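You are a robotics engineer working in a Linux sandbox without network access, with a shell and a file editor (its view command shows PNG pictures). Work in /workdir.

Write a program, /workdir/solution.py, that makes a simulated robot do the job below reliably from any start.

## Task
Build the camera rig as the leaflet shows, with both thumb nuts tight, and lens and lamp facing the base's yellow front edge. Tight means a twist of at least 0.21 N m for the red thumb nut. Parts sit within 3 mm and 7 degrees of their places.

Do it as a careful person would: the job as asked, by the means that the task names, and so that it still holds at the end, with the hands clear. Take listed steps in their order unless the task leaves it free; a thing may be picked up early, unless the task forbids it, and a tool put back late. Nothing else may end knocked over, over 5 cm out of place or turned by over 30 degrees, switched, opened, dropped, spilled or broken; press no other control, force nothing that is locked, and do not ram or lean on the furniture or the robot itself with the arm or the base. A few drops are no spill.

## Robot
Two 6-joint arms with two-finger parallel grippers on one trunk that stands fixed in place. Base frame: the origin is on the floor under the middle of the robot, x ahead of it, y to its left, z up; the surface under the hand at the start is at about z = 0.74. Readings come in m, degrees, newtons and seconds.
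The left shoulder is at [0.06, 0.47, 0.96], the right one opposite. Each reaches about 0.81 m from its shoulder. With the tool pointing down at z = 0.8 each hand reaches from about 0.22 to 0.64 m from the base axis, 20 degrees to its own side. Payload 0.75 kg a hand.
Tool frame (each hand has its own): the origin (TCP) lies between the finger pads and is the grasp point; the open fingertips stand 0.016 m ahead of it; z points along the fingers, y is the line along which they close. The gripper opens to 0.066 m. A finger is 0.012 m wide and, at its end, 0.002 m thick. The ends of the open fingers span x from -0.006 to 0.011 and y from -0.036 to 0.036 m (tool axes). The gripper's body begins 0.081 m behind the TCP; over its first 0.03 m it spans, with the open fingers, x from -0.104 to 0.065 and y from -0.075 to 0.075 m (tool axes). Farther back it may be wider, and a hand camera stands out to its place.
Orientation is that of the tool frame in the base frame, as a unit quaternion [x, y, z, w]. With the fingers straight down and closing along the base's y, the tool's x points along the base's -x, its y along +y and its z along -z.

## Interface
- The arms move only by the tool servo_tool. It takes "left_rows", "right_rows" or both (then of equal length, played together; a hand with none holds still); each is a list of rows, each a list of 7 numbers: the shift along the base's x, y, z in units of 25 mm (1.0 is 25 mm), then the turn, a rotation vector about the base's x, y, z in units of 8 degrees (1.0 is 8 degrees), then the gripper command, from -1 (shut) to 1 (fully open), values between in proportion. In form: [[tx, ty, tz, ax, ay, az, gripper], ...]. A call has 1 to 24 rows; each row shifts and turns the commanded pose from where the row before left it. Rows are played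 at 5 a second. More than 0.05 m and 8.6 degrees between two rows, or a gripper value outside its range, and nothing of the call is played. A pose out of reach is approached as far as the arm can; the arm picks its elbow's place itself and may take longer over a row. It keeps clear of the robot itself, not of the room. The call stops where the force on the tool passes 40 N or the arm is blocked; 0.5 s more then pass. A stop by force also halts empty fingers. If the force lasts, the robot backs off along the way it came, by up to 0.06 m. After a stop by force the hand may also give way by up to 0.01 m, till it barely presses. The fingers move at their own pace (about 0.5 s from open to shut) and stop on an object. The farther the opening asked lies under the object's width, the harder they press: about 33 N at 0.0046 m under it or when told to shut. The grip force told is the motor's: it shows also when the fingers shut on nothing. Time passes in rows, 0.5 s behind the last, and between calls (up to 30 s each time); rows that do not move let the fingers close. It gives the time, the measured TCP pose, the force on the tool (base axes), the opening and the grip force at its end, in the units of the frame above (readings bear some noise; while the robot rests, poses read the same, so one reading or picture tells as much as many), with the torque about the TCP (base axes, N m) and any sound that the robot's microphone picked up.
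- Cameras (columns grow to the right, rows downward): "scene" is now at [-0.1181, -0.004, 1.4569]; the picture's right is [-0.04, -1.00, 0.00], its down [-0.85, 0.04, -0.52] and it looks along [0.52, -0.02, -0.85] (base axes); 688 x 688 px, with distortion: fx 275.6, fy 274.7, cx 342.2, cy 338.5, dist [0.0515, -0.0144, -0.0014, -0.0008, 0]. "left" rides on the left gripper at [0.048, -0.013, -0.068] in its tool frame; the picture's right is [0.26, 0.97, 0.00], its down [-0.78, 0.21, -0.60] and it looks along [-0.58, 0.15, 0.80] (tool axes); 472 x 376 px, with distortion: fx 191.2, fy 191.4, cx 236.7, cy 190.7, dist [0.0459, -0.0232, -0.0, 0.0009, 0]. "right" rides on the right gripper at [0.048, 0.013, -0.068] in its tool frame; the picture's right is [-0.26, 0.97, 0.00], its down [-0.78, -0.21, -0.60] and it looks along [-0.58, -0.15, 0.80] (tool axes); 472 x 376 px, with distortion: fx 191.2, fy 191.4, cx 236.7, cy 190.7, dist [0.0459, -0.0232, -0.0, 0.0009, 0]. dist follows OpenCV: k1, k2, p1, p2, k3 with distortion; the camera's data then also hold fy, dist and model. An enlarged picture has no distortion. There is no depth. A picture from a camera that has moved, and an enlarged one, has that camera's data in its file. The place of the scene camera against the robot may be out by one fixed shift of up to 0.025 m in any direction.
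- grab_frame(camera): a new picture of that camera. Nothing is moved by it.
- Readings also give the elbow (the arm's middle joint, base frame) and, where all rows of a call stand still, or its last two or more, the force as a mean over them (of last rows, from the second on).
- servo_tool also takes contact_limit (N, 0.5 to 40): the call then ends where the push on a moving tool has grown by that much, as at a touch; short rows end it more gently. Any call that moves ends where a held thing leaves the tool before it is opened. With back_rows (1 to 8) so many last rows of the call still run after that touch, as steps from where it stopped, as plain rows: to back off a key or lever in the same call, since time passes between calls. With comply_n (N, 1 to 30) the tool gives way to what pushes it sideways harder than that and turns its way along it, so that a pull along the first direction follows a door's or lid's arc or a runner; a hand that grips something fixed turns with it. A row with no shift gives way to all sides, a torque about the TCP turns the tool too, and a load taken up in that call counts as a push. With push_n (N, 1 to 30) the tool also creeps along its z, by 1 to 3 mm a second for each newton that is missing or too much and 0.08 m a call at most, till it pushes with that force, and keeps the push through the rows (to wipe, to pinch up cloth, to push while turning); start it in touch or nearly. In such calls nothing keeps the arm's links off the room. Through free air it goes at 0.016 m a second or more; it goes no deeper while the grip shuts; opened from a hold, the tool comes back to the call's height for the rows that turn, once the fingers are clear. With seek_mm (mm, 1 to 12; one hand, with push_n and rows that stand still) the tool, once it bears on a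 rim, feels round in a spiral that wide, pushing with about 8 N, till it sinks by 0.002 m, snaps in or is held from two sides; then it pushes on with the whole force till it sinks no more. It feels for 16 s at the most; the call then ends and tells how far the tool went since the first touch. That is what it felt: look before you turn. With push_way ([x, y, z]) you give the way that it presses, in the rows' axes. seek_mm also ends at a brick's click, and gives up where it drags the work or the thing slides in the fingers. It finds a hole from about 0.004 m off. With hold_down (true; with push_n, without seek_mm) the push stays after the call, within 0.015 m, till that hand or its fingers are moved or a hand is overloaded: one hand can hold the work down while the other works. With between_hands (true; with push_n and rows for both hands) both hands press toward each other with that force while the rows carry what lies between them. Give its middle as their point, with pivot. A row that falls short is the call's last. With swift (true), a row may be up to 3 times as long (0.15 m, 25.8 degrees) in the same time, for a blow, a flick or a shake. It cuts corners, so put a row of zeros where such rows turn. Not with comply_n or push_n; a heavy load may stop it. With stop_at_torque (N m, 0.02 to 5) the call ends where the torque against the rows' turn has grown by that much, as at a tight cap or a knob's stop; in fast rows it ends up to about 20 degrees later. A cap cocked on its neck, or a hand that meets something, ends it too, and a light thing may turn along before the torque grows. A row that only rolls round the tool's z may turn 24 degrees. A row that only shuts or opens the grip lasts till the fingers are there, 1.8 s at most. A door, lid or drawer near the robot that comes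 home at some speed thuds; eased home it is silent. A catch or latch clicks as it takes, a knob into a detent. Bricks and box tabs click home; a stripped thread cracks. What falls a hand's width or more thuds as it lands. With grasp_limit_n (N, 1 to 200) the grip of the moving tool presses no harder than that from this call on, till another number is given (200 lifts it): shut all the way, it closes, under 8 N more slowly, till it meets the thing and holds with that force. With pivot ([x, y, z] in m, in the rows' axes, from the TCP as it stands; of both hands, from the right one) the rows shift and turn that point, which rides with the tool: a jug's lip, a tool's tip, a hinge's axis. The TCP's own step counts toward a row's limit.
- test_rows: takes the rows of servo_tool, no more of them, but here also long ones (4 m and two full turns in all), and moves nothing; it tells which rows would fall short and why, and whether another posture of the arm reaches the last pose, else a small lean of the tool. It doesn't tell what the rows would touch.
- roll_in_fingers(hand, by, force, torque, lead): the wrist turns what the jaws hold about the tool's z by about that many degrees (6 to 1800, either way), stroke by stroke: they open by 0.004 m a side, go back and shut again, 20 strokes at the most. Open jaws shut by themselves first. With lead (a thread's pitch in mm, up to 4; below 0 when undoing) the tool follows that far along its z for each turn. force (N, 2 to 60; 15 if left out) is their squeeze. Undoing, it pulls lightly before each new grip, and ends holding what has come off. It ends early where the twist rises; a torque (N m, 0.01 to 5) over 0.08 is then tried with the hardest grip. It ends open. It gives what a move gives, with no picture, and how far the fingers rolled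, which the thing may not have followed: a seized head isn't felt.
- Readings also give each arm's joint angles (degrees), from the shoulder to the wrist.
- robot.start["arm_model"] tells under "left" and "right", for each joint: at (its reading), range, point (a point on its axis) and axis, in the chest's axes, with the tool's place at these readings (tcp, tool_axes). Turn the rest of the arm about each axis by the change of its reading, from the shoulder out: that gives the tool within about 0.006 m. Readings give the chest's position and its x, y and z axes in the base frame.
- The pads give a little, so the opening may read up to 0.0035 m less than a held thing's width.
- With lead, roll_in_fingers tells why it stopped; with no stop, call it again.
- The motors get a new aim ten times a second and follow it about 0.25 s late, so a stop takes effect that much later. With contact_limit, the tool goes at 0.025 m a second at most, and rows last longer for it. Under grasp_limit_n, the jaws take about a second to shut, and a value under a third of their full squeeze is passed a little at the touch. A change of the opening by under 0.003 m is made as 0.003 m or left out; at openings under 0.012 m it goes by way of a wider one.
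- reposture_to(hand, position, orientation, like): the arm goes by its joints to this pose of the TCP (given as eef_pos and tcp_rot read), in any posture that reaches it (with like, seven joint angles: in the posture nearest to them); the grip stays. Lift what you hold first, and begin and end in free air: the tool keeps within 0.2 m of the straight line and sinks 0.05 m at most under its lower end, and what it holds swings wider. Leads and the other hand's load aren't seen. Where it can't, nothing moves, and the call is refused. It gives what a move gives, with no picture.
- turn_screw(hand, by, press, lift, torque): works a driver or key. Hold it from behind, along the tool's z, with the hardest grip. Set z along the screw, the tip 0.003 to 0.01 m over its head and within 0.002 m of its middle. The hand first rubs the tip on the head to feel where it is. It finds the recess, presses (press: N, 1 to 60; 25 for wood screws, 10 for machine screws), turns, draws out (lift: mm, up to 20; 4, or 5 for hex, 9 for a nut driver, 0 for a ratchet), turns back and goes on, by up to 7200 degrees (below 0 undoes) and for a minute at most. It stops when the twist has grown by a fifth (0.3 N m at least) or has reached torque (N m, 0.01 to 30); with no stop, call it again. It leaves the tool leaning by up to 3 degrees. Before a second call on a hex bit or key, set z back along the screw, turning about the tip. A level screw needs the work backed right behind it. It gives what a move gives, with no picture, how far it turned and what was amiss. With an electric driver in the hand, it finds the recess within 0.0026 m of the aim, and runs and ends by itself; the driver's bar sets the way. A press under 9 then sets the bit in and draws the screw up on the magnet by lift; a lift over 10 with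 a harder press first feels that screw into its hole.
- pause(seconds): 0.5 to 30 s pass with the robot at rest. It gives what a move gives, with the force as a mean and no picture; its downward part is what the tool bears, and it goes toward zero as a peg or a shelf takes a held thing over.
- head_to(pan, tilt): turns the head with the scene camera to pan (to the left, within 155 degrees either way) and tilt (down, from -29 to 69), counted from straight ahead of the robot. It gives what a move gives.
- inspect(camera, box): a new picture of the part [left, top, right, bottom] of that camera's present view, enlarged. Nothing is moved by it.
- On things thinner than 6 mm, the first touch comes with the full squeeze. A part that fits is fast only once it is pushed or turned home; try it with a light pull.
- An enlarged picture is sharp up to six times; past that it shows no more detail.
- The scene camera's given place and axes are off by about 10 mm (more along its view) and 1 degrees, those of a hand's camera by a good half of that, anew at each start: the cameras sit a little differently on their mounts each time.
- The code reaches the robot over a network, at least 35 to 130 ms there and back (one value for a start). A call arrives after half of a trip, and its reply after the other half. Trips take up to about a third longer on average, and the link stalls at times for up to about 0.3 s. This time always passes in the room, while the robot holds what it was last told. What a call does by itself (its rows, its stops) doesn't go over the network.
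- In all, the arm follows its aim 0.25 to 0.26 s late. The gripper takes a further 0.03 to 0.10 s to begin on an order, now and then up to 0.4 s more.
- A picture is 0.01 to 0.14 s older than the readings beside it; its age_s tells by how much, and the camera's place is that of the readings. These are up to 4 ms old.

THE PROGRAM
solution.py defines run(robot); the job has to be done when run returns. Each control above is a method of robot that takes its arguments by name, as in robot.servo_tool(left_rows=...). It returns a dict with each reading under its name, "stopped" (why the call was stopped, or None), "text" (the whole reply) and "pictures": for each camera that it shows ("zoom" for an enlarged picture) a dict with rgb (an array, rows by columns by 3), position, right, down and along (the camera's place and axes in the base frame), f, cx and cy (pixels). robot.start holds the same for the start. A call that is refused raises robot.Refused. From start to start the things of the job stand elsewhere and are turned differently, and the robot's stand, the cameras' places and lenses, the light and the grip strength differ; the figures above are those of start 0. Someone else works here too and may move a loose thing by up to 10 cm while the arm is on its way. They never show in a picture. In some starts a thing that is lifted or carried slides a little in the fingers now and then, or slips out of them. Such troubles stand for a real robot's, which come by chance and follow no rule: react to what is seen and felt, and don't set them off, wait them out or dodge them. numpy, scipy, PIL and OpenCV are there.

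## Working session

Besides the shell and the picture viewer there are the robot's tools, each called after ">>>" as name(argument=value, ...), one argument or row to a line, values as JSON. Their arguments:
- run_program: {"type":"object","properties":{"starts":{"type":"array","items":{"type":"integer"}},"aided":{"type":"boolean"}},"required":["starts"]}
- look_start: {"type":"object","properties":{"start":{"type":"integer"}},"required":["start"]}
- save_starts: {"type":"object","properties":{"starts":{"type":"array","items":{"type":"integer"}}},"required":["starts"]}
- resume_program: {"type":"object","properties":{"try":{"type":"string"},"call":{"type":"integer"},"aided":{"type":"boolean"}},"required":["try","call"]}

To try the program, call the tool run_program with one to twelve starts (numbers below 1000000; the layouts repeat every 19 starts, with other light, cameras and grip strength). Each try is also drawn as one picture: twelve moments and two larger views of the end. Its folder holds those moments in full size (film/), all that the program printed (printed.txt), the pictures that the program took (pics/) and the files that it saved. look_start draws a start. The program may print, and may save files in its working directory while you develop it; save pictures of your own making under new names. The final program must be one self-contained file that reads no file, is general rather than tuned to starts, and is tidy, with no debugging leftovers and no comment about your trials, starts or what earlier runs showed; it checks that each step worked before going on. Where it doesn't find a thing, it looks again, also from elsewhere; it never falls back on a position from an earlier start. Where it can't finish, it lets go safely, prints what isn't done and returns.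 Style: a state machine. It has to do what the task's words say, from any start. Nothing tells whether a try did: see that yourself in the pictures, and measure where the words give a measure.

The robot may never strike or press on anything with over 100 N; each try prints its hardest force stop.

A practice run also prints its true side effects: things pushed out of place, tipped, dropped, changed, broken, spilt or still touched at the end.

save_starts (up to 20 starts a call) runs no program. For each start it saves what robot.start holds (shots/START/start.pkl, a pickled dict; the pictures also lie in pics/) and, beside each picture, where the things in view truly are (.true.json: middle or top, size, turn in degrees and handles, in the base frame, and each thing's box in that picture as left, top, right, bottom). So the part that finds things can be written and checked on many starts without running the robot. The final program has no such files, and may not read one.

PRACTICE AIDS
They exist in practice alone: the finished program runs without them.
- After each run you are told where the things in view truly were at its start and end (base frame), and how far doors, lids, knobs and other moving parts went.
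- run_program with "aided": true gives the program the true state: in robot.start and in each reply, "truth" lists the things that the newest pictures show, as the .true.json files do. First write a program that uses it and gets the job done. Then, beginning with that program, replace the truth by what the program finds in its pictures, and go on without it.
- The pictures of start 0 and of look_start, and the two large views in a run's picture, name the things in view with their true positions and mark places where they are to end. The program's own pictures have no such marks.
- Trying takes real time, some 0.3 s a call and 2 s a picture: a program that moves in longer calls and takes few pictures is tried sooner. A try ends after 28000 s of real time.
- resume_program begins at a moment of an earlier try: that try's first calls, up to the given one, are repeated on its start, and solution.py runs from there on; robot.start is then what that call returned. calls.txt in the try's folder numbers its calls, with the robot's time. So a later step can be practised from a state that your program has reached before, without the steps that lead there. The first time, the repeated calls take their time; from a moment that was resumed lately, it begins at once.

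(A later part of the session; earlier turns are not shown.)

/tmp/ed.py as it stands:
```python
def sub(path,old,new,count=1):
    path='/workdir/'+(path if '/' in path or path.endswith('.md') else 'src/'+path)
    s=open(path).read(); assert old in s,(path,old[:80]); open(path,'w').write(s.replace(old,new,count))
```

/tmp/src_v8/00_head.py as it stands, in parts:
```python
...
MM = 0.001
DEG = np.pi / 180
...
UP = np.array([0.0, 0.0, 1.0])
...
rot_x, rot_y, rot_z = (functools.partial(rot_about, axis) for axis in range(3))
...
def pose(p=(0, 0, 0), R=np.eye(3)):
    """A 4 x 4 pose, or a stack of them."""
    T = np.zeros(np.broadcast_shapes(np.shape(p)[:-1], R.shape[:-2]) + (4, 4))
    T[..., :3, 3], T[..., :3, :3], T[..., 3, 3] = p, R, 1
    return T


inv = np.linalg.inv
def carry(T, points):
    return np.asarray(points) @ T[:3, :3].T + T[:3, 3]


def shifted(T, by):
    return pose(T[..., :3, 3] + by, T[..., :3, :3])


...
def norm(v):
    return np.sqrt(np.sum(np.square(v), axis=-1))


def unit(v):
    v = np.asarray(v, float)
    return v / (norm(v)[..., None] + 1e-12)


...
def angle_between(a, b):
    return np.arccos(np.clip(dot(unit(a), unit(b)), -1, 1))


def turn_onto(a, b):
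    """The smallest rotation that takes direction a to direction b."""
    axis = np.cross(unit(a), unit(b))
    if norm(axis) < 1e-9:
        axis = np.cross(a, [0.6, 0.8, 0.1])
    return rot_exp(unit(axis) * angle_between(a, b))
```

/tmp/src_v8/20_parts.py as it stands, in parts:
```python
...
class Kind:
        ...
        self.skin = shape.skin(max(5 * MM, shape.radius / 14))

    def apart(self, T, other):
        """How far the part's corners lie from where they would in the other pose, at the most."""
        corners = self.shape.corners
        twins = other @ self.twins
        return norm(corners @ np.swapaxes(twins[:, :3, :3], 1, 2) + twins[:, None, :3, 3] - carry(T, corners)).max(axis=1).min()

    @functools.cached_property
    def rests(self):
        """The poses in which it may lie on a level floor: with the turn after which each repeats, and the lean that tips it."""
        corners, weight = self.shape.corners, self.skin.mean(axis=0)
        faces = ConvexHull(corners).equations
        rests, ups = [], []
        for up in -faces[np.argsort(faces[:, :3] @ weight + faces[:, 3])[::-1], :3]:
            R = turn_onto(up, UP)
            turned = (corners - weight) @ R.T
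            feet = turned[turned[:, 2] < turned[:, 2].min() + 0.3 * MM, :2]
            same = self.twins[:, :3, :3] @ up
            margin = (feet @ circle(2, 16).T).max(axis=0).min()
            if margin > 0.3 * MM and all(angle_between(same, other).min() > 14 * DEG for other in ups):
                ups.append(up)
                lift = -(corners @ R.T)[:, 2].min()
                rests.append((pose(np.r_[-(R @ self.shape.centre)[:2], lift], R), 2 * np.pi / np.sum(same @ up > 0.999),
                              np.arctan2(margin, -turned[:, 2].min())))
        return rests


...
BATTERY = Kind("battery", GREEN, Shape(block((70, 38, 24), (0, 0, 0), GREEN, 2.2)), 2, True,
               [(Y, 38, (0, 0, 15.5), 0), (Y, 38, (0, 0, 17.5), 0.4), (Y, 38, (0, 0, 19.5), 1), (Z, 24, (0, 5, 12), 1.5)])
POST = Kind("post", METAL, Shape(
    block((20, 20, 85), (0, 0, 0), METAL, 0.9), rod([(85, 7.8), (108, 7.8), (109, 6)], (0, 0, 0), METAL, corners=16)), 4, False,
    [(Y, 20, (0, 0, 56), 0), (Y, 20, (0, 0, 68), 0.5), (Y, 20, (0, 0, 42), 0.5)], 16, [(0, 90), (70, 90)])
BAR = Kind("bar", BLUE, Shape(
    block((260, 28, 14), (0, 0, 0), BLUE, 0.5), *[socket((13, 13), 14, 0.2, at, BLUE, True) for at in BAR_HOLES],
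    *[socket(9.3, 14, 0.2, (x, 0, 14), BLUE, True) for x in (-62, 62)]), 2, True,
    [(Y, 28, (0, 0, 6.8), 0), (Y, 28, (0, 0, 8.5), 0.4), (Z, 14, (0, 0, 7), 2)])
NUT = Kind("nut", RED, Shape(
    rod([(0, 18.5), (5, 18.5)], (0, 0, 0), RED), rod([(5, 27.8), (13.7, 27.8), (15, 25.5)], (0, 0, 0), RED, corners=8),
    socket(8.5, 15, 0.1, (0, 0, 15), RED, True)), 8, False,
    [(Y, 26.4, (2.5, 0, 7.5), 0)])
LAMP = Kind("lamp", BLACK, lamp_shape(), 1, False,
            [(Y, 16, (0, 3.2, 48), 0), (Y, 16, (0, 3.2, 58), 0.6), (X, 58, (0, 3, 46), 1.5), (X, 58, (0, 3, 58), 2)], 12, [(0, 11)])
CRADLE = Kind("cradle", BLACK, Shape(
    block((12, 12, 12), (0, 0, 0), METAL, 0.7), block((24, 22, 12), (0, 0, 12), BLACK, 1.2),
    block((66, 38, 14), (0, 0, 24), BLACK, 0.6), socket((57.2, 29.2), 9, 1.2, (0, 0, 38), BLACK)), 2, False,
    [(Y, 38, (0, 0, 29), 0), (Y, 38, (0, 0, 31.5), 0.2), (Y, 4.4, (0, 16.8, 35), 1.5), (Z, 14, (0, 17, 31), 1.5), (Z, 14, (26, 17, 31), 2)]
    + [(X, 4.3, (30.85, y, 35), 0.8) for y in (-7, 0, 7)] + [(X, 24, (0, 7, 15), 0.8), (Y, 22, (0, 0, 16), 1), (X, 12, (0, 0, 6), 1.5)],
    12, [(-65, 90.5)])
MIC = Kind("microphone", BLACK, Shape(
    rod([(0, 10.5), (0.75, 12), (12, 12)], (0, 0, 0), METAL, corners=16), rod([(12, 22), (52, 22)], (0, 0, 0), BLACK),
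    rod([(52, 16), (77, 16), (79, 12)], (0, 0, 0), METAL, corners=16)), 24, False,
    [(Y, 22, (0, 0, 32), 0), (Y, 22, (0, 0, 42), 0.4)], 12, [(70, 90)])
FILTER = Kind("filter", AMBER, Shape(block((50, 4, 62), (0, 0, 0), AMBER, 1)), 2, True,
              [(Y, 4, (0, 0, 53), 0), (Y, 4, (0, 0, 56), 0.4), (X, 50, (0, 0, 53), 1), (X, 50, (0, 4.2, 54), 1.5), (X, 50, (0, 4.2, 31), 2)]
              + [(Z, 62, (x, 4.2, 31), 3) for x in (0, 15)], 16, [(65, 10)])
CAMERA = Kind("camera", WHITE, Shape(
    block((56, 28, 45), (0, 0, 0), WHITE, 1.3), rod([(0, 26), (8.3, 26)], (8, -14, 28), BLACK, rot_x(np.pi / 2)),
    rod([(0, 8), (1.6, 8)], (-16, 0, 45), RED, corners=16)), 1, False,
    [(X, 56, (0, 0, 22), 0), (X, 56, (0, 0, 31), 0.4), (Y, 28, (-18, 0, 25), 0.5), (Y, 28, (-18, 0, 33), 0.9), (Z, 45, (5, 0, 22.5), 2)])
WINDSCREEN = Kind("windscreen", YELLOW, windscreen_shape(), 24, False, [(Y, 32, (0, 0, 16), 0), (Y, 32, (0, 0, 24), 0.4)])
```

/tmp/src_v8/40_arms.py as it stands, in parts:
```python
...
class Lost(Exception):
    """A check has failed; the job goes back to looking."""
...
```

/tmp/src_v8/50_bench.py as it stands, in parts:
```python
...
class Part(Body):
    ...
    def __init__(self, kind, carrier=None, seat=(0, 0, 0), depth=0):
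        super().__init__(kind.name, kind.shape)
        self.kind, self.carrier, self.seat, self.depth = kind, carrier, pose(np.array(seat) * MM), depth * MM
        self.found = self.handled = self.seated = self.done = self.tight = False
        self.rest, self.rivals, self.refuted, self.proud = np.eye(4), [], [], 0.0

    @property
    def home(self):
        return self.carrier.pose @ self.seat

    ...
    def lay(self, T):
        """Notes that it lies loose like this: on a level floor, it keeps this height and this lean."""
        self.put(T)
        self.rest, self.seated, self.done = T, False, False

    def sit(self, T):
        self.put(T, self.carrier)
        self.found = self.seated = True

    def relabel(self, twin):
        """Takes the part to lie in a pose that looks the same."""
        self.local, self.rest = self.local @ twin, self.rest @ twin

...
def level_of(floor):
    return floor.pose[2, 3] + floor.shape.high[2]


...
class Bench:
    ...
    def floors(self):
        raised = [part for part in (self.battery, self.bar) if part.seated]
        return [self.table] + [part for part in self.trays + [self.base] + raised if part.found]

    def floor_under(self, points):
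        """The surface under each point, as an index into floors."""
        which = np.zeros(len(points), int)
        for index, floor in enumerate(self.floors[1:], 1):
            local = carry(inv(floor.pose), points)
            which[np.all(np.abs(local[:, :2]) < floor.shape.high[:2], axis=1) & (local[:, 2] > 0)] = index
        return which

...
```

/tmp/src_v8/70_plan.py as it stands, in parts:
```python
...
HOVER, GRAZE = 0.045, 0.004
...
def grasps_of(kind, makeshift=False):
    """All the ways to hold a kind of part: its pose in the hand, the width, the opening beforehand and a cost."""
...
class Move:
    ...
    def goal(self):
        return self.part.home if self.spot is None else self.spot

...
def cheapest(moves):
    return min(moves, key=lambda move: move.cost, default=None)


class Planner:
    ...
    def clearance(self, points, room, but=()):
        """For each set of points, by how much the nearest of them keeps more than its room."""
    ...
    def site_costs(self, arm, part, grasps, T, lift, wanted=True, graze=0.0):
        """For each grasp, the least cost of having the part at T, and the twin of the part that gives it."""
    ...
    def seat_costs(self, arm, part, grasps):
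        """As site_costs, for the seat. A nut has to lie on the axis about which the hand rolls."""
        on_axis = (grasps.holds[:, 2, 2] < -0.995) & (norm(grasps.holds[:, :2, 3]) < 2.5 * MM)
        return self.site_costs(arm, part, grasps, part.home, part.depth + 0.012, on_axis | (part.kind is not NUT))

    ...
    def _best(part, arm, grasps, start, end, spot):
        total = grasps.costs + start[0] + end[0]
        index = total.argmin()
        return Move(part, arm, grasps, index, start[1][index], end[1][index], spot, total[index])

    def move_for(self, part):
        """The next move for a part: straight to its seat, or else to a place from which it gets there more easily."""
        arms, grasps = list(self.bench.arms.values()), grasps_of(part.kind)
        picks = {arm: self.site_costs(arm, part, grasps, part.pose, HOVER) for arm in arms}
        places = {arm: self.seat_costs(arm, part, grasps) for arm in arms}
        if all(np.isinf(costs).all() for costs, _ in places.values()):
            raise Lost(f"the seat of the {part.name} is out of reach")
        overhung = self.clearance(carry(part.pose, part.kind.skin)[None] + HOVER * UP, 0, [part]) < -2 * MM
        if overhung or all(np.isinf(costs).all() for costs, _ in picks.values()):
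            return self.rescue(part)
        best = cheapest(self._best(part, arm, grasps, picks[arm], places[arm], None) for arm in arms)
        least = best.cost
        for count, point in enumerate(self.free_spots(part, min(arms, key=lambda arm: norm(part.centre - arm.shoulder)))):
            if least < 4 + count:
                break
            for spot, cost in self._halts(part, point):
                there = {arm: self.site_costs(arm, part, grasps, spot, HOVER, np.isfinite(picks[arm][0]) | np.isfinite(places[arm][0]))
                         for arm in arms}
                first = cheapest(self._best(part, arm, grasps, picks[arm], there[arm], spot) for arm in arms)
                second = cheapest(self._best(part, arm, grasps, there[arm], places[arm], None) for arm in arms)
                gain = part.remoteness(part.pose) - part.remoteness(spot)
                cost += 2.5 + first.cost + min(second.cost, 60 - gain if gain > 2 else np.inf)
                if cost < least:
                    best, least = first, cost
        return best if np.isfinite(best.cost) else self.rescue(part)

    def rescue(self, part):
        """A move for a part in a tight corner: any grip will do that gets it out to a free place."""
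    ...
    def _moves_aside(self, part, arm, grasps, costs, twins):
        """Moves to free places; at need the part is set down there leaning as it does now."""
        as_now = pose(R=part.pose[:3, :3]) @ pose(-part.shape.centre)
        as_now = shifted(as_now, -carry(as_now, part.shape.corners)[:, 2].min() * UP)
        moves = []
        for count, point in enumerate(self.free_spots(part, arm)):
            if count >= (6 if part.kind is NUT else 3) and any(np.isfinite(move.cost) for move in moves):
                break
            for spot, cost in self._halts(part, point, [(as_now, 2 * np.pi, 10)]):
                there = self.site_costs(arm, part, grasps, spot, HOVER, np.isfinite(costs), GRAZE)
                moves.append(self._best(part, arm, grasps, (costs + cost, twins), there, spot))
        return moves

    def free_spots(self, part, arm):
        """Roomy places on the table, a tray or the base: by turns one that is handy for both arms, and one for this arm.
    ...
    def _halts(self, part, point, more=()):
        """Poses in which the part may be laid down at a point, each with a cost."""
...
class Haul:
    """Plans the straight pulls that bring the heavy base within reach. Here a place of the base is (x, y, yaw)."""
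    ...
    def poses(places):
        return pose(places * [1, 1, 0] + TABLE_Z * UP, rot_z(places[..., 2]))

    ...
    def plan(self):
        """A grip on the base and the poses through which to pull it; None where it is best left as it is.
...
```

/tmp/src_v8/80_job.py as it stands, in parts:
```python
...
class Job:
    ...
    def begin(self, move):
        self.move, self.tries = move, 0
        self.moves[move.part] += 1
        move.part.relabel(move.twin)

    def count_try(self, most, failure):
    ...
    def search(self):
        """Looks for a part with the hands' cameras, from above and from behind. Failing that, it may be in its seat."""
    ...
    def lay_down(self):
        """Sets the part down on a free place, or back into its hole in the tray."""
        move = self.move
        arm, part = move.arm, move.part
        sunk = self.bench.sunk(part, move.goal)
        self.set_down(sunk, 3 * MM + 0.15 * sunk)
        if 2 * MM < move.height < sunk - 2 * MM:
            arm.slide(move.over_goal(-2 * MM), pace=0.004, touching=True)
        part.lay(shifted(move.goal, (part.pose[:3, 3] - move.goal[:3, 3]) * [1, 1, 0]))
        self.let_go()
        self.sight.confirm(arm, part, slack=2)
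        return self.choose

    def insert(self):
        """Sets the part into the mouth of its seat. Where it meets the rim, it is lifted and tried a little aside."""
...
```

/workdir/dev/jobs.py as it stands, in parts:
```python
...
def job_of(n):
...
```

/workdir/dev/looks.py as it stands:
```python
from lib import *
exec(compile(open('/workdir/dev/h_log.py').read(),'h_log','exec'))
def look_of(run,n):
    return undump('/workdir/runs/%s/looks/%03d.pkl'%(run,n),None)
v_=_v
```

```bash
cd /workdir && cat dev/brief.sh; sed -n 50,140p dev/h_log.py | cut -c1-220
```

```text
#!/bin/sh
# brief.sh RUNDIR : states and troubles only
grep -vE "^   (slide|settle|grip|roll)|^  L|\] (choose|screw|carry|verify|push_home|start_thread|tighten)" $1/out.txt | cut -c1-${2:-330}
    return '' if t is None else ' E%s t%d'%(_v((part.centre+sh-t['centre'])/MM,0),t['tilt'])
def instrument(robot,verbose=True):
    sys.stdout=open('out.txt','w',buffering=1); os.makedirs('looks',exist_ok=True); os.makedirs('ck',exist_ok=True)
    spy=Spy(robot); count=[0]; resume=open('/workdir/dev/resume.txt').read().split() if os.path.exists('/workdir/dev/resume.txt') else []
    first=None
    if resume and robot.start['time_s']>1:
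        job,first=undump('/workdir/runs/%s/ck/%s.pkl'%tuple(resume),spy); spy.n=int(resume[1]); first=getattr(Job,first).__name__
        for p,f in zip(job.bench.parts,Bench({}).parts): p.seat=pose(f.seat[:3,3],p.seat[:3,:3]); p.depth=f.depth
        spy.start=pickle.load(open('/workdir/shots/0/start.pkl','rb')); fresh=Job(spy)
        for o,f in [(job,fresh),(job.bench,fresh.bench)]+list(zip(job.bench.parts,fresh.bench.parts))+[(job.arms[k],fresh.arms[k]) for k in SIDES]:
            for k,v in f.__dict__.items(): o.__dict__.setdefault(k,v)
    else: job=Job(spy)
    reg=Sight.register
    def register(self,arm,views,part=None,*a,**k):
        h0=arm.hand.pose; p0=None if part is None else part.local.copy(); n=count[0]; count[0]+=1
        maps=job.cameras.maps; job.cameras.maps=None; ch=job.bench.chart; job.bench.chart=None
        dump((job,arm,views,part,a,k,spy.truth),'looks/%03d.pkl'%n,spy); job.cameras.maps=maps; job.bench.chart=ch
        fit=reg(self,arm,views,part,*a,**k)
        if not fit: print('  L%d nothing in view'%n); return fit
        ims=[_overlay(o) for o in fit]; ims=[m if m.shape[0]==376 else cv2.resize(m,(376,376),interpolation=cv2.INTER_AREA) for m in ims]
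        cv2.imwrite('looks/%03d.jpg'%n,np.hstack(ims)[:,:,::-1])
        d=difference(arm.hand.pose,h0)*U
        s='  L%d ag%.2f h%.1f/%.1f'%(n,np.concatenate([[0]]+[o.agreement() for o in fit]).mean(),norm(d[:3]),norm(d[3:]))
        if part is not None:
            d=difference(part.local,p0)*U
            s+=' s%.2f f%.2f d%.1f/%.1f'%(support(fit,part),firmness(fit,part),norm(d[:3]),norm(d[3:]))
            m=job.move
            if part.carrier and part.carrier.found and norm(part.astray()[:3])<0.07: d=part.astray()*U; s+=' off%s/%.1f'%(_v(d[:3]),norm(d[3:]))
            s+=true_error(spy,job,part)
        print(s); return fit
    Sight.register=register
    def wrapm(name):
        f=getattr(Arm,name)
        def g(self,goal,*a,**k):
            n0=spy.n; r=f(self,goal,*a,**k)
            if verbose and not (name=='slide' and depth[0]) and n0!=spy.n:
                m=self.miss(goal,PAD if self.held is None else self.held.local[:3,3])*U
                print('   %s%s %s/%.1f'%(name,spy.n-n0 if name=='settle' else '',_v(m[:3]),norm(m[3:]))+(' F%s'%_v(spy.last[self.side+'_wrist_force'],0) if k.get('touching') else ''))
            return r
        def h(self,goal,*a,**k):
            if name=='settle': depth[0]+=1
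            try: return g(self,goal,*a,**k)
            finally:
                if name=='settle': depth[0]-=1
        setattr(Arm,name,h)
    depth=[0]; wrapm('slide'); wrapm('settle')
    dp=Arm.dip
    def dip(self,p,drop):
        a=carry(self.hand.pose,p); dp(self,p,drop); print('   dip %.1f went%s F%s'%(drop/MM,_v((carry(self.hand.pose,p)-a)/MM),_v(spy.last[self.side+'_wrist_force'],0))+(' off%s'%_v(job.move.part.astray()[:3]/MM) if job.
    Arm.dip=dip
    sf=Arm.set_fingers
    def set_fingers(self,o,*a,**k):
        sf(self,o,*a,**k)
        if o<self.width or o==0: print('   grip %.1f %.0fN'%(self.width/MM,spy.last[self.side+'_finger_force']))
    Arm.set_fingers=set_fingers
    pl=Arm.play; LOG=open('plays.txt','w',buffering=1)
    def play(self,aims,**k):
        pl(self,aims,**k); r=spy.last; LOG.write(' '.join('%.5f'%x for x in np.r_[self.side=='left',self.aim,self.q,r[self.side+'_wrist_force'],r[self.side+'_wrist_torque']])+'\n')
    Arm.play=play
    pr=Arm.press
    def press(self,f,p):
        h=self.hand.pose; pr(self,f,p)
        if f: print('   press %d moved%s F%s'%(f,_v(difference(self.hand.pose,h)[:3]/MM),_v(spy.last[self.side+'_wrist_force'],0)))
    Arm.press=press
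    ro=Arm.roll
    def roll(self,a,**k):
        small=abs(a-self.aim[5])<3*DEG; ro(self,a,**k)
        if small or k: print('   roll %.1f T%.2f w%.1f'%(self.q[5]/DEG,self.twist,self.width/MM))
    Arm.roll=roll
    rc=Sight.recapture
    def recapture(self,views,part,c,e):
        T=part.pose; t=time.process_time(); n=len(part.rivals); rc(self,views,part,c,e); print('  recapture %s rivals %d+%d moved %.1f (%.1fs)'%(part.name,n,c,part.kind.apart(part.pose,T)/MM,time.process_time()-t))
    Sight.recapture=recapture
    sv=Sight.survey; ns=[0]
    def survey(self,*a,**k):
        B=self.bench; old={p:(p.pose if p.found else None) for p in [B.base]+B.trays+B.parts}; t=time.process_time(); got=[]; tl=self.tiles
        def tiles():
            got.extend(tl()); self.tiles=tl; del self.tiles
            maps=job.cameras.maps; job.cameras.maps=None; dump((job,got,spy.truth),'looks/S%d.pkl'%ns[0],spy); job.cameras.maps=maps; return got
        self.tiles=tiles
        try: sv(self,*a,**k)
        finally:
            cv2.imwrite('looks/S%d.jpg'%ns[0],np.hstack([_overlay(Outline(v,B.things,B.scene,4).match(3))[80:620] for v in got])[:,:,::-1])
            s=''
            for p,T in old.items():
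                if not p.found: s+=' NO %s'%p.name
                elif not p.seated and p.parent is None:
                    if T is not None and p.kind.apart(p.pose,T)>5*MM: s+=' %s moved %.0f'%(p.name,p.kind.apart(p.pose,T)/MM)
                    if p.rivals: s+=' %s+%d'%(p.name,len(p.rivals))
            print(' survey S%d%s (%.0fs)'%(ns[0],s,time.process_time()-t)); ns[0]+=1
    Sight.survey=survey
```

```bash
cd /workdir && sed -n 318,425p runs/029_start91/out.txt | grep -vE "^   (slide|settle)" | cut -c1-150
```

```text
[757 #503] pick lamp left w50 c3.2 30>30 via [50 35 79]
  L96 ag0.66 h1.0/0.3 s0.73 f0.69 d2.5/0.7 E[1 -1 0] t90
  L97 ag0.65 h0.1/0.0 s0.72 f0.65 d0.3/0.4 E[1 -1 -0] t90
  L98 ag0.65 h0.0/0.0 s0.70 f0.64 d0.1/0.1 E[1 -1 -0] t90
   grip 49.2 33N
  L99 ag0.60 h0.1/0.0 s0.66 f0.55 d1.6/0.3 off[62.6 12.8 -25.4]/92.8 E[1 -1 -0] t90
[785 #522] carry 
  L100 ag0.72 h1.2/0.2 s0.74 f0.68 d0.2/0.5 E[-1 1 0] t90
[794 #527] lay_down 
  L101 ag0.71 h0.2/0.0 s0.73 f0.67 d0.3/0.2 E[-0 1 -0] t91
   dip 8.9 went[-1.1 0.9 -4.9] F[-0 -1 6]
   grip 64.3 0N
  L102 ag0.66 h0.3/0.0 s0.75 f0.71 d0.7/0.3 E[-1 0 0] t90
[806 #539] choose 
[806 #539] pick lamp left w24 c2.1 0>0 via [50 35 79]
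  L103 ag0.72 h1.0/0.2 s0.75 f0.63 d0.6/1.0 E[-0 -0 0] t90
  L104 ag0.75 h0.2/0.0 s0.80 f0.69 d0.5/1.1 E[-0 -0 -0] t90
  L105 ag0.70 h0.3/0.2 s0.73 f0.65 d0.6/1.5 E[-0 -0 0] t90
   grip 23.3 33N
  L106 ag0.70 h0.2/0.1 s0.74 f0.60 d1.5/1.8 E[-1 -1 1] t90
[831 #554] carry 
  L107 ag0.72 h0.6/0.2 s0.73 f0.64 d0.2/0.4 E[-1 1 1] t89
[833 #558] lay_down 
  L108 ag0.72 h0.1/0.1 s0.71 f0.63 d0.2/0.1 E[-0 1 0] t90
  L109 ag0.72 h0.2/0.1 s0.71 f0.64 d0.1/0.1 E[-1 0 1] t90
   dip 10.2 went[-2.4 0.8 -5.8] F[-4 1 10]
  L110 ag0.73 h0.2/0.1 s0.81 f0.66 d1.5/0.3 E[0 1 -1] t90
[844 #572] choose 
[844 #572] pick lamp left w24 c2.1 0>0 via [50 35 79]
  L111 ag0.75 h0.3/0.1 s0.78 f0.62 d1.3/1.0 E[0 1 0] t90
  L112 ag0.70 h0.4/0.1 s0.70 f0.61 d0.4/1.0 E[-0 0 0] t90
  L113 ag0.75 h0.4/0.1 s0.82 f0.75 d1.1/1.7 E[0 1 -0] t90
   grip 23.3 33N
  L114 ag0.72 h0.3/0.1 s0.79 f0.68 d2.0/1.7 E[-1 -0 1] t90
[864 #587] carry 
  L115 ag0.72 h0.3/0.2 s0.74 f0.67 d0.3/0.2 E[-0 1 0] t89
[866 #591] lay_down 
  L116 ag0.72 h0.2/0.1 s0.73 f0.66 d0.1/0.1 E[-1 -0 0] t90
   dip 10.9 went[-2.3 1.4 -6.6] F[-4 0 9]
  L117 ag0.76 h0.1/0.0 s0.81 f0.68 d0.6/0.7 E[0 1 -0] t90
[875 #601] choose 
[875 #601] pick lamp left w24 c2.1 0>0 via [50 35 79]
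  L118 ag0.75 h0.3/0.1 s0.77 f0.63 d0.4/0.9 E[0 1 0] t90
  L119 ag0.64 h0.1/0.0 s0.66 f0.65 d0.4/0.2 E[0 1 -0] t90
  L120 ag0.76 h0.4/0.0 s0.82 f0.70 d0.6/0.9 E[0 1 -0] t90
   grip 23.3 33N
   !! servo_tool stopped in row 6 (left hand): the held thing left the tool; the commanded pose is now the measured one []
the left arm was stopped: stopped in row 6 (left hand): the held thing left the tool; the commanded pose is now the measured one
[895 #614] recover 
   grip 0.0 24N
  recapture tray rivals 0+24 moved 0.1 (0.5s)
 survey S13 tray+1 windscreen+2 (2s)
 final bat 0.51/1.1/1 pos 0.58/0.2/0 pos 0.60/0.1/0 bar 0.61/1.0/2 nut 0.60/8.8/0
[907 #625] search 
  L121 ag0.70 h0.5/0.1
[914 #627] choose 
[914 #627] pick lamp left w50 c2.2 0>0 via [50 35 79]
  L122 ag0.69 h0.2/0.0 s0.72 f0.68 d0.8/1.1 E[-1 1 0] t90
  L123 ag0.66 h0.1/0.0 s0.73 f0.71 d0.0/0.3 E[-1 1 0] t90
  L124 ag0.65 h0.1/0.0 s0.74 f0.71 d0.1/0.1 E[-1 1 0] t90
   grip 49.2 33N
  L125 ag0.65 h0.1/0.0 s0.74 f0.66 d0.7/0.2 E[-2 0 1] t90
[942 #642] carry 
  L126 ag0.70 h0.5/0.1 s0.73 f0.70 d0.0/0.1 E[-0 1 1] t90
[944 #646] lay_down 
  L127 ag0.69 h0.0/0.0 s0.71 f0.70 d0.1/0.2 E[-1 1 -0] t91
   dip 11.7 went[-2.9 1.4 -8.1] F[-3 1 7]
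   grip 64.3 0N
  L128 ag0.66 h0.2/0.0 s0.65 f0.62 d1.5/0.9 E[-0 -0 0] t90
[954 #656] choose 
[954 #656] pick lamp left w16 c5.0 59^>30
  L129 ag0.70 h1.4/0.3 s0.72 f0.64 d0.3/0.9 E[-1 0 0] t90
  L130 ag0.71 h0.2/0.0 s0.76 f0.70 d0.1/0.1 E[-1 0 0] t90
```

```bash
cd /workdir && cat dev/sim.sh; ls dev | tr '\n' ' '; cat dev/t_sim.py 2>/dev/null | cut -c1-220
```

```text
#!/bin/sh
cd /workdir/dev; (python3 t_sim.py $1 $2 0 1 2 3 4 5 6 7 8 > /tmp/s1.txt 2>&1 & python3 t_sim.py $1 $2 9 10 11 12 13 14 15 16 17 18 > /tmp/s2.txt 2>&1; wait); cat /tmp/s1.txt /tmp/s2.txt | cut -c1-300
an1.py an2.py an_rep.py basic.py brief.sh cache cams11.pkl cams9.pkl drops.sh err1.py fing.py h_col2.py h_collect.py h_drop.py h_e1.py h_e2.py h_log.py h_rep.py h_x.py jobs.py lib.py looks.py meas.pkl meas1.py meas2.py mont.py params.py plot.py reg.sh sets.py show.py showm.py sim.sh t1.py t_cover.py t_cr.py t_drop.py t_dropv.py t_find.py t_firm.py t_first.py t_grasp.py t_hand.py t_height.py t_k.py t_look.py t_opt.py t_opt2.py t_parts.py t_plan.py t_plays.py t_recap.py t_reg.py t_reg2.py t_seat.py t_seat2.py t_seek.py t_shape.py t_show.py t_sim.py t_slips.py t_str.py t_survey.py """offline planning: drags with noise, then every move. usage: t_sim.py [-r seed] layouts"""
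from jobs import *
args=sys.argv[1:]; seed=0; rand=False
if args and args[0] in('-r','-s'): rand=args[0]=='-r'; seed=int(args[1]); args=args[2:]
lean=lambda H:'%d%s'%(angle_between(H[:3,2],-UP)/DEG,'^' if H[2,0]>0.1 else '')
for n in map(int,args or range(19)):
    rng=np.random.default_rng(seed*100+n); job=job_of(n); B=job.bench; P=job.planner; t0=time.time()
    if rand:
        T=B.base.pose
        for _ in range(200):
            B.base.lay(pose(T[:3,3]+np.r_[rng.normal(0,0.025,2),0],rot_z(rng.uniform(0,6.28))))
            if P.clearance(carry(B.base.pose,BASE.skin[BASE.skin[:,2]>0.01])[None],0.008,[B.base])>0: break
        else: B.base.lay(T)
    f=lambda T:'%d,%d,%d'%(*(T[:2,3]*1000),np.arctan2(T[1,0],T[0,0])/DEG)
    s='%d %s'%(n,f(B.base.pose)); bad=''
    try:
        while True:
            job.choose(); m=job.move
            if m is None: break
            p=m.part
            if p is B.base:
                d=difference(job.way[-1],job.way[0]); L=norm(d[:3])
                B.base.lay(nudged(job.way[-1],np.r_[rng.normal(0,0.003+0.05*L,2),0,0,0,rng.normal(0,2*DEG+0.2*abs(d[5]))])); s+=' %s%d>%s'%(m.arm.side[0].upper(),L*1000,f(B.base.pose))
                continue
            if p is B.parts[0]: s+=' c%.1f |'%Haul(P).hardship(B.base.pose)
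            if m.cost>1.5 or m.spot is not None: s+=' %s:%s%.1f(%s>%s)%s'%(p.name[:3],m.arm.side[0],m.cost,lean(m.grip),lean(m.goal@inv(m.hold)),'' if m.spot is None else 'via%d,%d,%d'%tuple(m.spot[:3,3]*100))
            if m.spot is None: p.sit(p.home); p.done=True
            else: p.lay(m.spot)
            if all(p.done for p in B.parts): break
    except Lost as e: bad=' LOST '+str(e)
    print(s,'' if all(p.done for p in B.parts) else 'FAIL'+bad,'%.0fs'%(time.time()-t0),flush=True)
```

```bash
cd /workdir/dev && cat > t_fall.py <<'EOF'
"""offline planning from random fallen poses. usage: t_fall.py kinds count layouts"""
from jobs import *
import re
lean=lambda H:'%d%s'%(angle_between(H[:3,2],-UP)/DEG,'^' if H[2,0]>0.1 else '')
for n in map(int,sys.argv[3:]):
    job=job_of(n); B=job.bench; P=job.planner
    while True:
        m,way=Haul(P).plan()
        if not m: break
        B.base.lay(way[-1])
    for i,p in enumerate(B.parts):
        start=p.pose
        for k in range(int(sys.argv[2])*bool(re.search(sys.argv[1],p.name))):
            rng=np.random.default_rng(n*1000+i*50+k); rests=[r for r in p.kind.rests if r[2]>3*DEG]
            for _ in range(300):
                r=rng.integers(len(rests)); f=np.clip(rng.uniform(-.3,1.2),0,1)
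                at=start[:3,3]*(1-f)+p.home[:3,3]*f+np.r_[rng.normal(0,.03,2),0]; at[2]=1
                fl=B.floors[B.floor_under(at[None])[0]]; at[2]=level_of(fl)
                p.lay(pose(at,rot_z(rng.uniform(0,6.28)))@rests[r][0]); sk=carry(p.pose,p.kind.skin)
                if P.clearance(sk[None]+MM*UP,0,[p])>0 and all(B.floors[j] is fl for j in B.floor_under(np.c_[sk[:,:2],np.ones(len(sk))])): break
            s='%d %s.%d r%d(%s) %s %d,%d:'%(n,p.name[:4],k,r,v_(rests[r][0][2,:3],1),fl.name,*(at[:2]*100)); t0=time.time(); ok=False; N=0
            try:
                for N in range(1,6):
                    m=P.move_for(p); p.relabel(m.twin)
                    s+=' %s w%.0f c%.1f(%s>%s)%s'%(m.arm.side[0],m.width/MM,m.cost,lean(m.grip),lean(m.goal@inv(m.hold)),'R'*(m.lift<HOVER))
                    if m.spot is None: ok=True; break
                    p.lay(m.spot)
            except Lost as e: s+=' LOST '+str(e)
            print('OK%d'%N if ok else 'BAD',s,'%.0fs'%(time.time()-t0),flush=True)
        p.sit(p.home); p.done=True
EOF
(timeout 560 python3 t_fall.py . 3 0 2 4 6 8 10 12 14 16 18 > /tmp/f1.txt 2>&1 &); timeout 560 python3 t_fall.py . 3 1 3 5 7 9 11 13 15 17 > /tmp/f2.txt 2>&1; cat /tmp/f1.txt /tmp/f2.txt | cut -d' ' -f1 | sort | uniq -c;  cat /tmp/f1.txt /tmp/f2.txt | grep -vE "^OK[12]" | cut -c1-200
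```

```text
      3 
      6 OK1
      4 OK2
      1 Traceback
      1 TypeError:
Traceback (most recent call last):
  File "/workdir/dev/t_fall.py", line 25, in <module>
    s+=' %s w%.0f c%.1f(%s>%s)%s'%(m.arm.side[0],m.width/MM,m.cost,lean(m.grip),lean(m.goal@inv(m.hold)),'R'*(m.lift<HOVER))
                                                                                                         ~~~^^~~~~~~~~~~~~~
TypeError: can't multiply sequence by non-int of type 'numpy.bool'
```

```bash
cd /workdir/dev && pkill -f t_fall.py; sed -i "s/'R'\*(m.lift<HOVER)/'R'*bool(m.lift<HOVER)/" t_fall.py; (timeout 560 python3 t_fall.py . 3 0 2 4 6 8 10 12 14 16 18 > /tmp/f1.txt 2>&1 &); timeout 560 python3 t_fall.py . 3 1 3 5 7 9 11 13 15 17 > /tmp/f2.txt 2>&1; cat /tmp/f1.txt /tmp/f2.txt | cut -d' ' -f1 | sort | uniq -c;  cat /tmp/f1.txt /tmp/f2.txt | grep -vE "^OK[12]" | cut -c1-200
```

```text
      4 BAD
     52 OK1
     28 OK2
      8 OK3
OK3 0 nut.1 r0([0.0 0.0 -1.0]) base 30,7: l w26 c2.6(44^>45) r w26 c3.2(30^>59) r w26 c0.0(0>0) 18s
OK3 0 nut.2 r2([-1.0 0.0 0.0]) table 32,12: l w15 c2.1(0>0)R l w26 c3.0(30>60^) r w26 c0.0(0>0) 44s
OK3 0 lamp.0 r5([0.0 0.0 -1.0]) tray 44,16: l w24 c2.5(0>15)R l w58 c3.4(29^>45) r w58 c5.2(45>45^) 34s
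BAD 0 lamp.1 r2([1.0 0.0 0.0]) tray 36,20: l w24 c2.1(0>0)R l w24 c2.1(0>0)R l w24 c2.1(0>0)R l w24 c2.1(0>0)R l w24 c2.1(0>0)R 39s
BAD 2 bar.0 r2([-1.0 0.0 0.0]) tray 56,28: l w14 c5.2(60>30^) l w14 c3.1(30>30)R l w14 c3.1(30>30)R l w14 c3.1(30>30)R l w14 c3.1(30>30)R 13s
OK3 2 nut.0 r0([0.0 0.0 -1.0]) tray 40,28: l w26 c2.5(29^>60) l w26 c3.1(0>90) l w26 c0.0(0>0) 17s
BAD 2 nut.1 r0([0.0 0.0 -1.0]) table 44,-3: LOST no way to take the nut to its place 1s
OK3 2 lamp.0 r5([0.0 0.0 -1.0]) tray 40,24: l w58 c4.3(59>30^) l w58 c3.9(30^>60) l w16 c0.0(0>0) 33s
BAD 1 bar.1 r2([-1.0 0.0 0.0]) tray 41,23: l w14 c3.7(60>30^)R l w14 c1.5(0>0)R l w14 c1.5(0>0)R l w14 c1.5(0>0)R l w14 c1.5(0>0)R 42s
OK3 1 nut.1 r2([-1.0 0.0 0.0]) tray 36,7: l w26 c0.0(0>0) l w26 c2.4(45^>45) r w26 c0.0(0>0) 20s
OK3 1 nut.2 r2([-1.0 0.0 0.0]) tray 37,12: l w26 c0.0(0>0) l w26 c2.4(45^>45) r w26 c0.0(0>0) 14s
OK3 1 nut.1 r2([-1.0 0.0 0.0]) table 39,3: l w15 c3.4(15>15)R r w26 c2.7(30^>59) r w26 c0.1(0>0) 26s
```

```bash
cd /workdir && pkill -f t_fall.py; cat > /tmp/e1.py <<'EOF'
import sys; sys.path.insert(0,'/tmp')
from ed import sub
sub('70_plan.py','''        arms, grasps = list(self.bench.arms.values()), grasps_of(part.kind)
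        picks = {arm: self.site_costs(arm, part, grasps, part.pose, HOVER) for arm in arms}
        places = {arm: self.seat_costs(arm, part, grasps) for arm in arms}
        if all(np.isinf(costs).all() for costs, _ in places.values()):
            raise Lost(f"the seat of the {part.name} is out of reach")
        overhung = self.clearance(carry(part.pose, part.kind.skin)[None] + HOVER * UP, 0, [part]) < -2 * MM
        if overhung or all(np.isinf(costs).all() for costs, _ in picks.values()):
            return self.rescue(part)
        best = cheapest(self._best(part, arm, grasps, picks[arm], places[arm], None) for arm in arms)
        least = best.cost
        for count, point in enumerate(self.free_spots(part, min(arms, key=lambda arm: norm(part.centre - arm.shoulder)))):
            if least < 4 + count:
                break
''','''        if self.clearance(carry(part.pose, part.kind.skin)[None] + HOVER * UP, 0, [part]) > -2 * MM:
            for makeshift in (False, True):
                best = self._plan(part, grasps_of(part.kind, makeshift), not makeshift)
                if best.cost < (8 if makeshift else np.inf):
                    return best
        return self.rescue(part)

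    def _plan(self, part, grasps, may_halt):
        arms = list(self.bench.arms.values())
        picks = {arm: self.site_costs(arm, part, grasps, part.pose, HOVER) for arm in arms}
        places = {arm: self.seat_costs(arm, part, grasps) for arm in arms}
        if all(np.isinf(costs).all() for costs, _ in places.values()):
            raise Lost(f"the seat of the {part.name} is out of reach")
        best = cheapest(self._best(part, arm, grasps, picks[arm], places[arm], None) for arm in arms)
        least = best.cost
        if not may_halt or all(np.isinf(costs).all() for costs, _ in picks.values()):
            return best
        for count, point in enumerate(self.free_spots(part, min(arms, key=lambda arm: norm(part.centre - arm.shoulder)))):
            if least < 4 + count:
                break
''')
sub('70_plan.py','''        return best if np.isfinite(best.cost) else self.rescue(part)
''','''        return best
''')
sub('70_plan.py','''        """Moves to free places; at need the part is set down there leaning as it does now."""
        as_now = pose(R=part.pose[:3, :3]) @ pose(-part.shape.centre)
        as_now = shifted(as_now, -carry(as_now, part.shape.corners)[:, 2].min() * UP)
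        moves = []
''','''        """Moves to free places. At need the part is set down there leaning: so that it topples onto a broad side, or as it does now."""
        up, moves = part.pose[2, :3], []
        broad = [T[2, :3] for rest, _, steady in part.kind.rests if steady > 40 * DEG for T in rest @ part.kind.twins]
        leaning = [(unit(up + 1.7 * other), 4) for other in broad if abs(up @ other) < 0.3][:2] + [(up, 10)]
        stances = [(part.kind.stance(way), 2 * np.pi, cost) for way, cost in leaning]
''')
sub('70_plan.py','''            for spot, cost in self._halts(part, point, [(as_now, 2 * np.pi, 10)]):
                there = self.site_costs(arm, part, grasps, spot, HOVER, np.isfinite(costs), GRAZE)
''','''            for spot, cost in self._halts(part, point, stances):
                cost += 5 * sum(angle_between((T @ part.kind.twins)[:, 2, :3], spot[2, :3]).min() < 10 * DEG for T in part.halts)
                there = self.site_costs(arm, part, grasps, spot, HOVER, np.isfinite(costs), GRAZE)
''')
sub('20_parts.py','''    @functools.cached_property
    def rests(self):
''','''    def stance(self, up):
        """The pose in which it touches a level floor with this direction of its own pointing up."""
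        R = turn_onto(up, UP)
        return pose(np.r_[-(R @ self.shape.centre)[:2], -(self.shape.corners @ R[2]).min()], R)

    @functools.cached_property
    def rests(self):
''')
sub('20_parts.py','''            R = turn_onto(up, UP)
            turned = (corners - weight) @ R.T
''','''            turned = (corners - weight) @ turn_onto(up, UP).T
''')
sub('20_parts.py','''                lift = -(corners @ R.T)[:, 2].min()
                rests.append((pose(np.r_[-(R @ self.shape.centre)[:2], lift], R), 2 * np.pi / np.sum(same @ up > 0.999),
                              np.arctan2(margin, -turned[:, 2].min())))
''','''                rests.append((self.stance(up), 2 * np.pi / np.sum(same @ up > 0.999), np.arctan2(margin, -turned[:, 2].min())))
''')
sub('50_bench.py','''        self.rest, self.rivals, self.refuted, self.proud = np.eye(4), [], [], 0.0
''','''        self.rest, self.rivals, self.refuted, self.halts, self.proud = np.eye(4), [], [], [], 0.0
''')
sub('80_job.py','''        move.part.relabel(move.twin)
''','''        move.part.relabel(move.twin)
''')
sub('80_job.py','''        part.lay(shifted(move.goal, (part.pose[:3, 3] - move.goal[:3, 3]) * [1, 1, 0]))
''','''        part.lay(shifted(move.goal, (part.pose[:3, 3] - move.goal[:3, 3]) * [1, 1, 0]))
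        part.halts.append(part.pose)
''')
EOF
python3 /tmp/e1.py; ./build.sh; cd dev; python3 - <<'EOF'
from jobs import *
for k in (BATTERY,POST,BAR,NUT,LAMP,CRADLE,MIC,FILTER,CAMERA,WINDSCREEN):
    print(k.name,[(v_(r[0][2,:3],1),int(r[2]/DEG)) for r in k.rests],len(grasps_of(k).costs),len(grasps_of(k,True).costs))
EOF
```

```text
2469 solution.py
battery [('[0.0 0.0 -1.0]', 61), ('[0.0 -1.0 0.0]', 44), ('[-1.0 0.0 0.0]', 24)] 384 1824
post [('[0.0 -1.0 0.0]', 59), ('[0.0 0.0 1.0]', 14), ('[0.0 0.0 -1.0]', 2)] 288 1018
bar [('[0.0 0.0 1.0]', 79), ('[0.0 -1.0 0.0]', 66), ('[-1.0 0.0 0.0]', 4)] 132 560
nut [('[0.0 0.0 -1.0]', 59), ('[0.0 0.0 1.0]', 51), ('[-1.0 0.0 0.0]', 14)] 96 288
lamp [('[0.0 -1.0 0.0]', 64), ('[0.0 1.0 0.0]', 63), ('[1.0 0.0 0.0]', 28), ('[-1.0 0.0 0.0]', 28), ('[0.0 0.3 -1.0]', 17), ('[0.0 0.0 -1.0]', 12), ('[0.7 0.0 0.8]', 16), ('[-0.7 0.0 0.8]', 16), ('[0.0 0.0 1.0]', 9)] 126 1342
cradle [('[0.0 0.0 -1.0]', 62), ('[0.0 -0.9 0.5]', 35), ('[0.0 -1.0 0.0]', 25), ('[0.7 0.0 0.7]', 27), ('[0.0 0.0 1.0]', 14), ('[1.0 0.0 0.0]', 11)] 390 758
microphone [('[-0.3 -1.0 0.0]', 11), ('[0.0 0.0 1.0]', 7), ('[0.0 0.0 -1.0]', 8)] 192 548
filter [('[0.0 -1.0 0.0]', 86), ('[-1.0 0.0 0.0]', 17), ('[0.0 0.0 -1.0]', 7)] 576 1440
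camera [('[0.0 -1.0 0.0]', 58), ('[0.0 1.0 0.0]', 12), ('[0.2 1.0 0.1]', 6), ('[0.0 0.9 0.5]', 3), ('[0.0 0.0 -1.0]', 16), ('[0.0 0.0 1.0]', 36), ('[0.0 0.4 -0.9]', 9), ('[-1.0 0.0 0.0]', 30), ('[-0.8 0.6 0.0]', 2), ('[1.0 0.0 0.0]', 29)] 316 4002
windscreen [('[-0.3 -1.0 0.0]', 10), ('[0.0 0.0 1.0]', 33), ('[0.0 0.0 -1.0]', 9)] 192 576
```

```bash
cd /workdir/dev && sed -i 's/                    p.lay(m.spot)/                    p.lay(m.spot); p.halts.append(m.spot)\n                    if not any(r[2]>3*DEG and angle_between((r[0]@p.kind.twins)[:,2,:3],m.spot[2,:3]).min()<.05 for r in p.kind.rests):\n                        us=np.array([T[2,:3] for r in p.kind.rests if r[2]>7*DEG for T in r[0]@p.kind.twins]); u=us[(us@m.spot[2,:3]).argmax()]; R=turn_onto(m.spot[:3,:3]@u,UP)@m.spot[:3,:3]; z=carry(m.spot,p.shape.corners)[:,2].min(); c=p.centre; p.lay(pose(np.r_[c[:2]-(R@p.shape.centre)[:2],z-(p.shape.corners@R[2]).min()],R)); s+=" topple"/; s/            s=.%d %s.%d r%d/            p.halts=[]; s='"'"'%d %s.%d r%d/' t_fall.py; (timeout 560 python3 t_fall.py 'lamp|bar|crad|cam|fil' 3 0 2 4 6 8 10 12 14 16 18 > /tmp/f1.txt 2>&1 &); timeout 560 python3 t_fall.py 'lamp|bar|crad|cam|fil' 3 1 3 5 7 9 11 13 15 17 > /tmp/f2.txt 2>&1; cat /tmp/f1.txt /tmp/f2.txt | cut -d' ' -f1 | sort | uniq -c;  cat /tmp/f1.txt /tmp/f2.txt | grep -vE "^OK[12]" | cut -c1-200; grep -h "lamp\|filt" /tmp/f1.txt /tmp/f2.txt | grep "^OK[12]" | cut -c1-130
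```

```text
      2 BAD
     67 OK1
     26 OK2
      7 OK3
      1 OK4
OK3 0 lamp.0 r5([0.0 0.0 -1.0]) tray 44,16: l w24 c2.5(0>15)R l w58 c3.4(29^>45) r w58 c5.2(45>45^) 41s
BAD 2 bar.0 r2([-1.0 0.0 0.0]) tray 56,28: l w14 c5.2(60>30^) l w14 c8.1(30>30)R l w14 c13.1(30>30)R l w14 c18.1(30>30)R l w14 c23.1(30>30)R 24s
OK3 2 lamp.0 r5([0.0 0.0 -1.0]) tray 40,24: l w58 c4.3(59>30^) l w58 c3.9(30^>60) l w16 c0.0(0>0) 26s
OK4 2 crad.1 r0([0.0 0.0 -1.0]) table 46,-1: r w24 c4.9(44>45^) r w24 c4.4(30>58)R r w14 c2.0(28>28) r w4 c2.4(61>0) 71s
OK3 2 came.2 r6([0.0 0.4 -0.9]) table 46,-11: r w56 c2.2(18^>45) l w56 c3.3(30^>60) l w56 c0.3(14>15) 16s
OK3 4 bar.1 r2([-1.0 0.0 0.0]) tray 53,35: l w14 c5.2(60^>30) r w14 c6.5(0>0)R r w14 c6.4(45^>90) 32s
OK3 4 lamp.2 r4([0.0 0.3 -1.0]) tray 58,23: l w58 c4.2(29>45^) l w58 c3.9(30^>60) l w16 c0.0(0>0) 32s
BAD 3 came.0 r6([0.0 0.4 -0.9]) tray 55,-23: r w56 c1.6(18^>45) r w56 c3.1(45>18^)R r w56 c1.6(18^>45) r w56 c3.6(45>45^)R r w56 c2.8(45>45^) 83s
OK3 5 came.0 r7([-1.0 0.0 0.0]) table 43,-18: r w28 c1.0(0>0)R r w28 c2.9(45>44^) r w56 c0.2(0>0) 37s
OK3 7 lamp.1 r4([0.0 0.3 -1.0]) tray 40,18: l w58 c3.4(14^>60) l w58 c3.9(30^>60) l w16 c0.0(0>0) 33s
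OK2 0 lamp.1 r2([1.0 0.0 0.0]) tray 36,20: l w24 c2.1(0>0)R l w24 c4.1(45^>45) 15s
OK1 0 lamp.2 r6([0.7 0.0 0.8]) tray 46,23: l w16 c2.0(10^>30) 1s
OK1 0 filt.0 r0([0.0 -1.0 0.0]) tray 40,16: l w50 c5.1(15^>75) 10s
OK1 0 filt.1 r2([0.0 0.0 -1.0]) tray 41,17: l w4 c2.5(44>45) 2s
OK1 0 filt.2 r1([-1.0 0.0 0.0]) tray 39,17: l w4 c3.2(45>45^) 2s
OK1 2 lamp.1 r8([0.0 0.0 1.0]) tray 46,26: l w16 c0.0(0>0) 0s
OK1 2 lamp.2 r8([0.0 0.0 1.0]) tray 45,27: l w16 c0.0(0>0) 0s
OK1 2 filt.0 r1([-1.0 0.0 0.0]) tray 53,23: l w4 c2.6(45>45^) 2s
OK1 2 filt.1 r1([-1.0 0.0 0.0]) tray 46,18: l w4 c3.2(15^>75) 2s
OK1 2 filt.2 r0([0.0 -1.0 0.0]) tray 45,19: l w50 c4.5(15^>75) 3s
OK2 4 lamp.0 r0([0.0 -1.0 0.0]) tray 49,29: l w58 c1.9(0>0) l w58 c4.5(30^>60) 15s
OK1 4 lamp.1 r8([0.0 0.0 1.0]) tray 52,25: l w16 c0.0(0>0) 0s
OK1 4 filt.0 r1([-1.0 0.0 0.0]) tray 55,17: l w4 c2.7(60>30^) 2s
OK1 4 filt.1 r2([0.0 0.0 -1.0]) tray 50,22: l w4 c0.2(0>0) 2s
OK1 4 filt.2 r0([0.0 -1.0 0.0]) tray 48,23: l w50 c4.6(30^>60) 4s
OK1 6 lamp.0 r6([0.7 0.0 0.8]) tray 44,17: l w16 c1.0(40>0) 1s
OK1 6 lamp.1 r3([-1.0 0.0 0.0]) tray 44,18: l w16 c4.1(45^>45) 2s
OK1 6 lamp.2 r0([0.0 -1.0 0.0]) tray 45,21: l w58 c4.1(30^>60) 3s
OK2 1 lamp.0 r4([0.0 0.3 -1.0]) tray 40,14: l w58 c3.3(14^>60) l w58 c3.9(30^>60) 26s
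OK1 1 lamp.1 r1([0.0 1.0 0.0]) tray 46,16: l w58 c3.9(30^>60) 1s
OK2 1 lamp.2 r4([0.0 0.3 -1.0]) tray 44,17: l w58 c3.4(14^>60) l w58 c3.9(30^>60) 31s
OK2 1 filt.0 r1([-1.0 0.0 0.0]) table 27,4: l w62 c3.8(30>30) l w4 c2.5(60>30^) 42s
OK1 1 filt.1 r2([0.0 0.0 -1.0]) tray 43,12: l w4 c0.2(0>0) 2s
OK1 1 filt.2 r0([0.0 -1.0 0.0]) tray 44,12: l w50 c4.5(15^>75) 9s
OK2 3 lamp.0 r6([0.7 0.0 0.8]) tray 55,30: l w16 c0.7(10>10) l w16 c0.6(40>0) 6s
OK1 3 lamp.1 r6([0.7 0.0 0.8]) tray 52,30: l w16 c0.6(40>0) 0s
OK2 3 lamp.2 r4([0.0 0.3 -1.0]) tray 52,33: l w58 c5.0(60>45^) l w58 c4.1(30^>60) 17s
OK1 3 filt.0 r0([0.0 -1.0 0.0]) tray 58,25: l w50 c5.2(15^>75) 11s
OK1 3 filt.1 r1([-1.0 0.0 0.0]) tray 52,21: l w4 c3.1(15^>75) 2s
OK1 3 filt.2 r2([0.0 0.0 -1.0]) tray 49,20: l w4 c0.2(0>0) 2s
OK1 5 lamp.0 r7([-0.7 0.0 0.8]) tray 38,26: l w16 c1.1(25^>15) 1s
OK1 5 lamp.1 r1([0.0 1.0 0.0]) tray 43,28: l w58 c4.6(0>90) 2s
OK2 5 lamp.2 r0([0.0 -1.0 0.0]) tray 42,28: l w58 c2.0(0>0) l w58 c4.3(45^>45) 17s
OK1 5 filt.0 r1([-1.0 0.0 0.0]) tray 41,24: l w4 c2.9(59>30^) 3s
OK1 5 filt.1 r2([0.0 0.0 -1.0]) table 31,12: l w50 c1.8(30>30) 3s
OK1 5 filt.2 r2([0.0 0.0 -1.0]) tray 38,22: l w4 c0.2(0>0) 4s
OK1 7 lamp.0 r3([-1.0 0.0 0.0]) tray 44,27: l w16 c2.9(74>15^) 0s
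OK2 7 lamp.2 r5([0.0 0.0 -1.0]) tray 44,26: l w58 c4.3(45>45^) l w58 c4.1(30^>60) 21s
```

```bash
cd /workdir && pkill -f t_fall.py; sed -i 's/(unit(up + 1.7 \* other), 4)/(unit(up + other), 4)/' src/70_plan.py && ./build.sh && cd dev && (timeout 300 python3 t_fall.py 'bar' 3 2 4 > /tmp/f1.txt 2>&1 &) ; cd /workdir/dev; timeout 300 python3 t_fall.py 'bar' 3 1 3 > /tmp/f2.txt 2>&1; sleep 15; cat /tmp/f1.txt /tmp/f2.txt | cut -c1-200
```

```text
2469 solution.py
OK5 2 bar.0 r2([-1.0 0.0 0.0]) tray 56,28: l w14 c5.2(60>30^) l w14 c8.1(30>30)R l w14 c8.7(30^>52^)R topple r w14 c12.2(30>52)R topple r w28 c0.6(0>0) 27s
OK1 2 bar.1 r2([-1.0 0.0 0.0]) base 39,0: r w28 c2.2(60>30^) 1s
OK1 2 bar.2 r2([-1.0 0.0 0.0]) base 39,0: l w28 c2.2(60>30^) 1s
OK1 4 bar.0 r2([-1.0 0.0 0.0]) base 37,3: r w28 c2.2(60>30^) 1s
OK1 1 bar.0 r2([-1.0 0.0 0.0]) base 32,-5: r w28 c2.2(59>30^) 2s
OK2 1 bar.1 r2([-1.0 0.0 0.0]) tray 41,23: l w14 c3.7(60>30^)R l w14 c7.0(0>90) 29s
OK1 1 bar.2 r2([-1.0 0.0 0.0]) tray 48,9: l w28 c2.2(59>30^) 1s
OK1 3 bar.0 r2([-1.0 0.0 0.0]) base 40,0: l w28 c2.2(60>30^) 1s
OK1 3 bar.1 r2([-1.0 0.0 0.0]) tray 51,35: l w28 c2.2(59>30^) 1s
OK1 3 bar.2 r2([-1.0 0.0 0.0]) tray 53,34: l w28 c2.3(59>30^) 1s
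```

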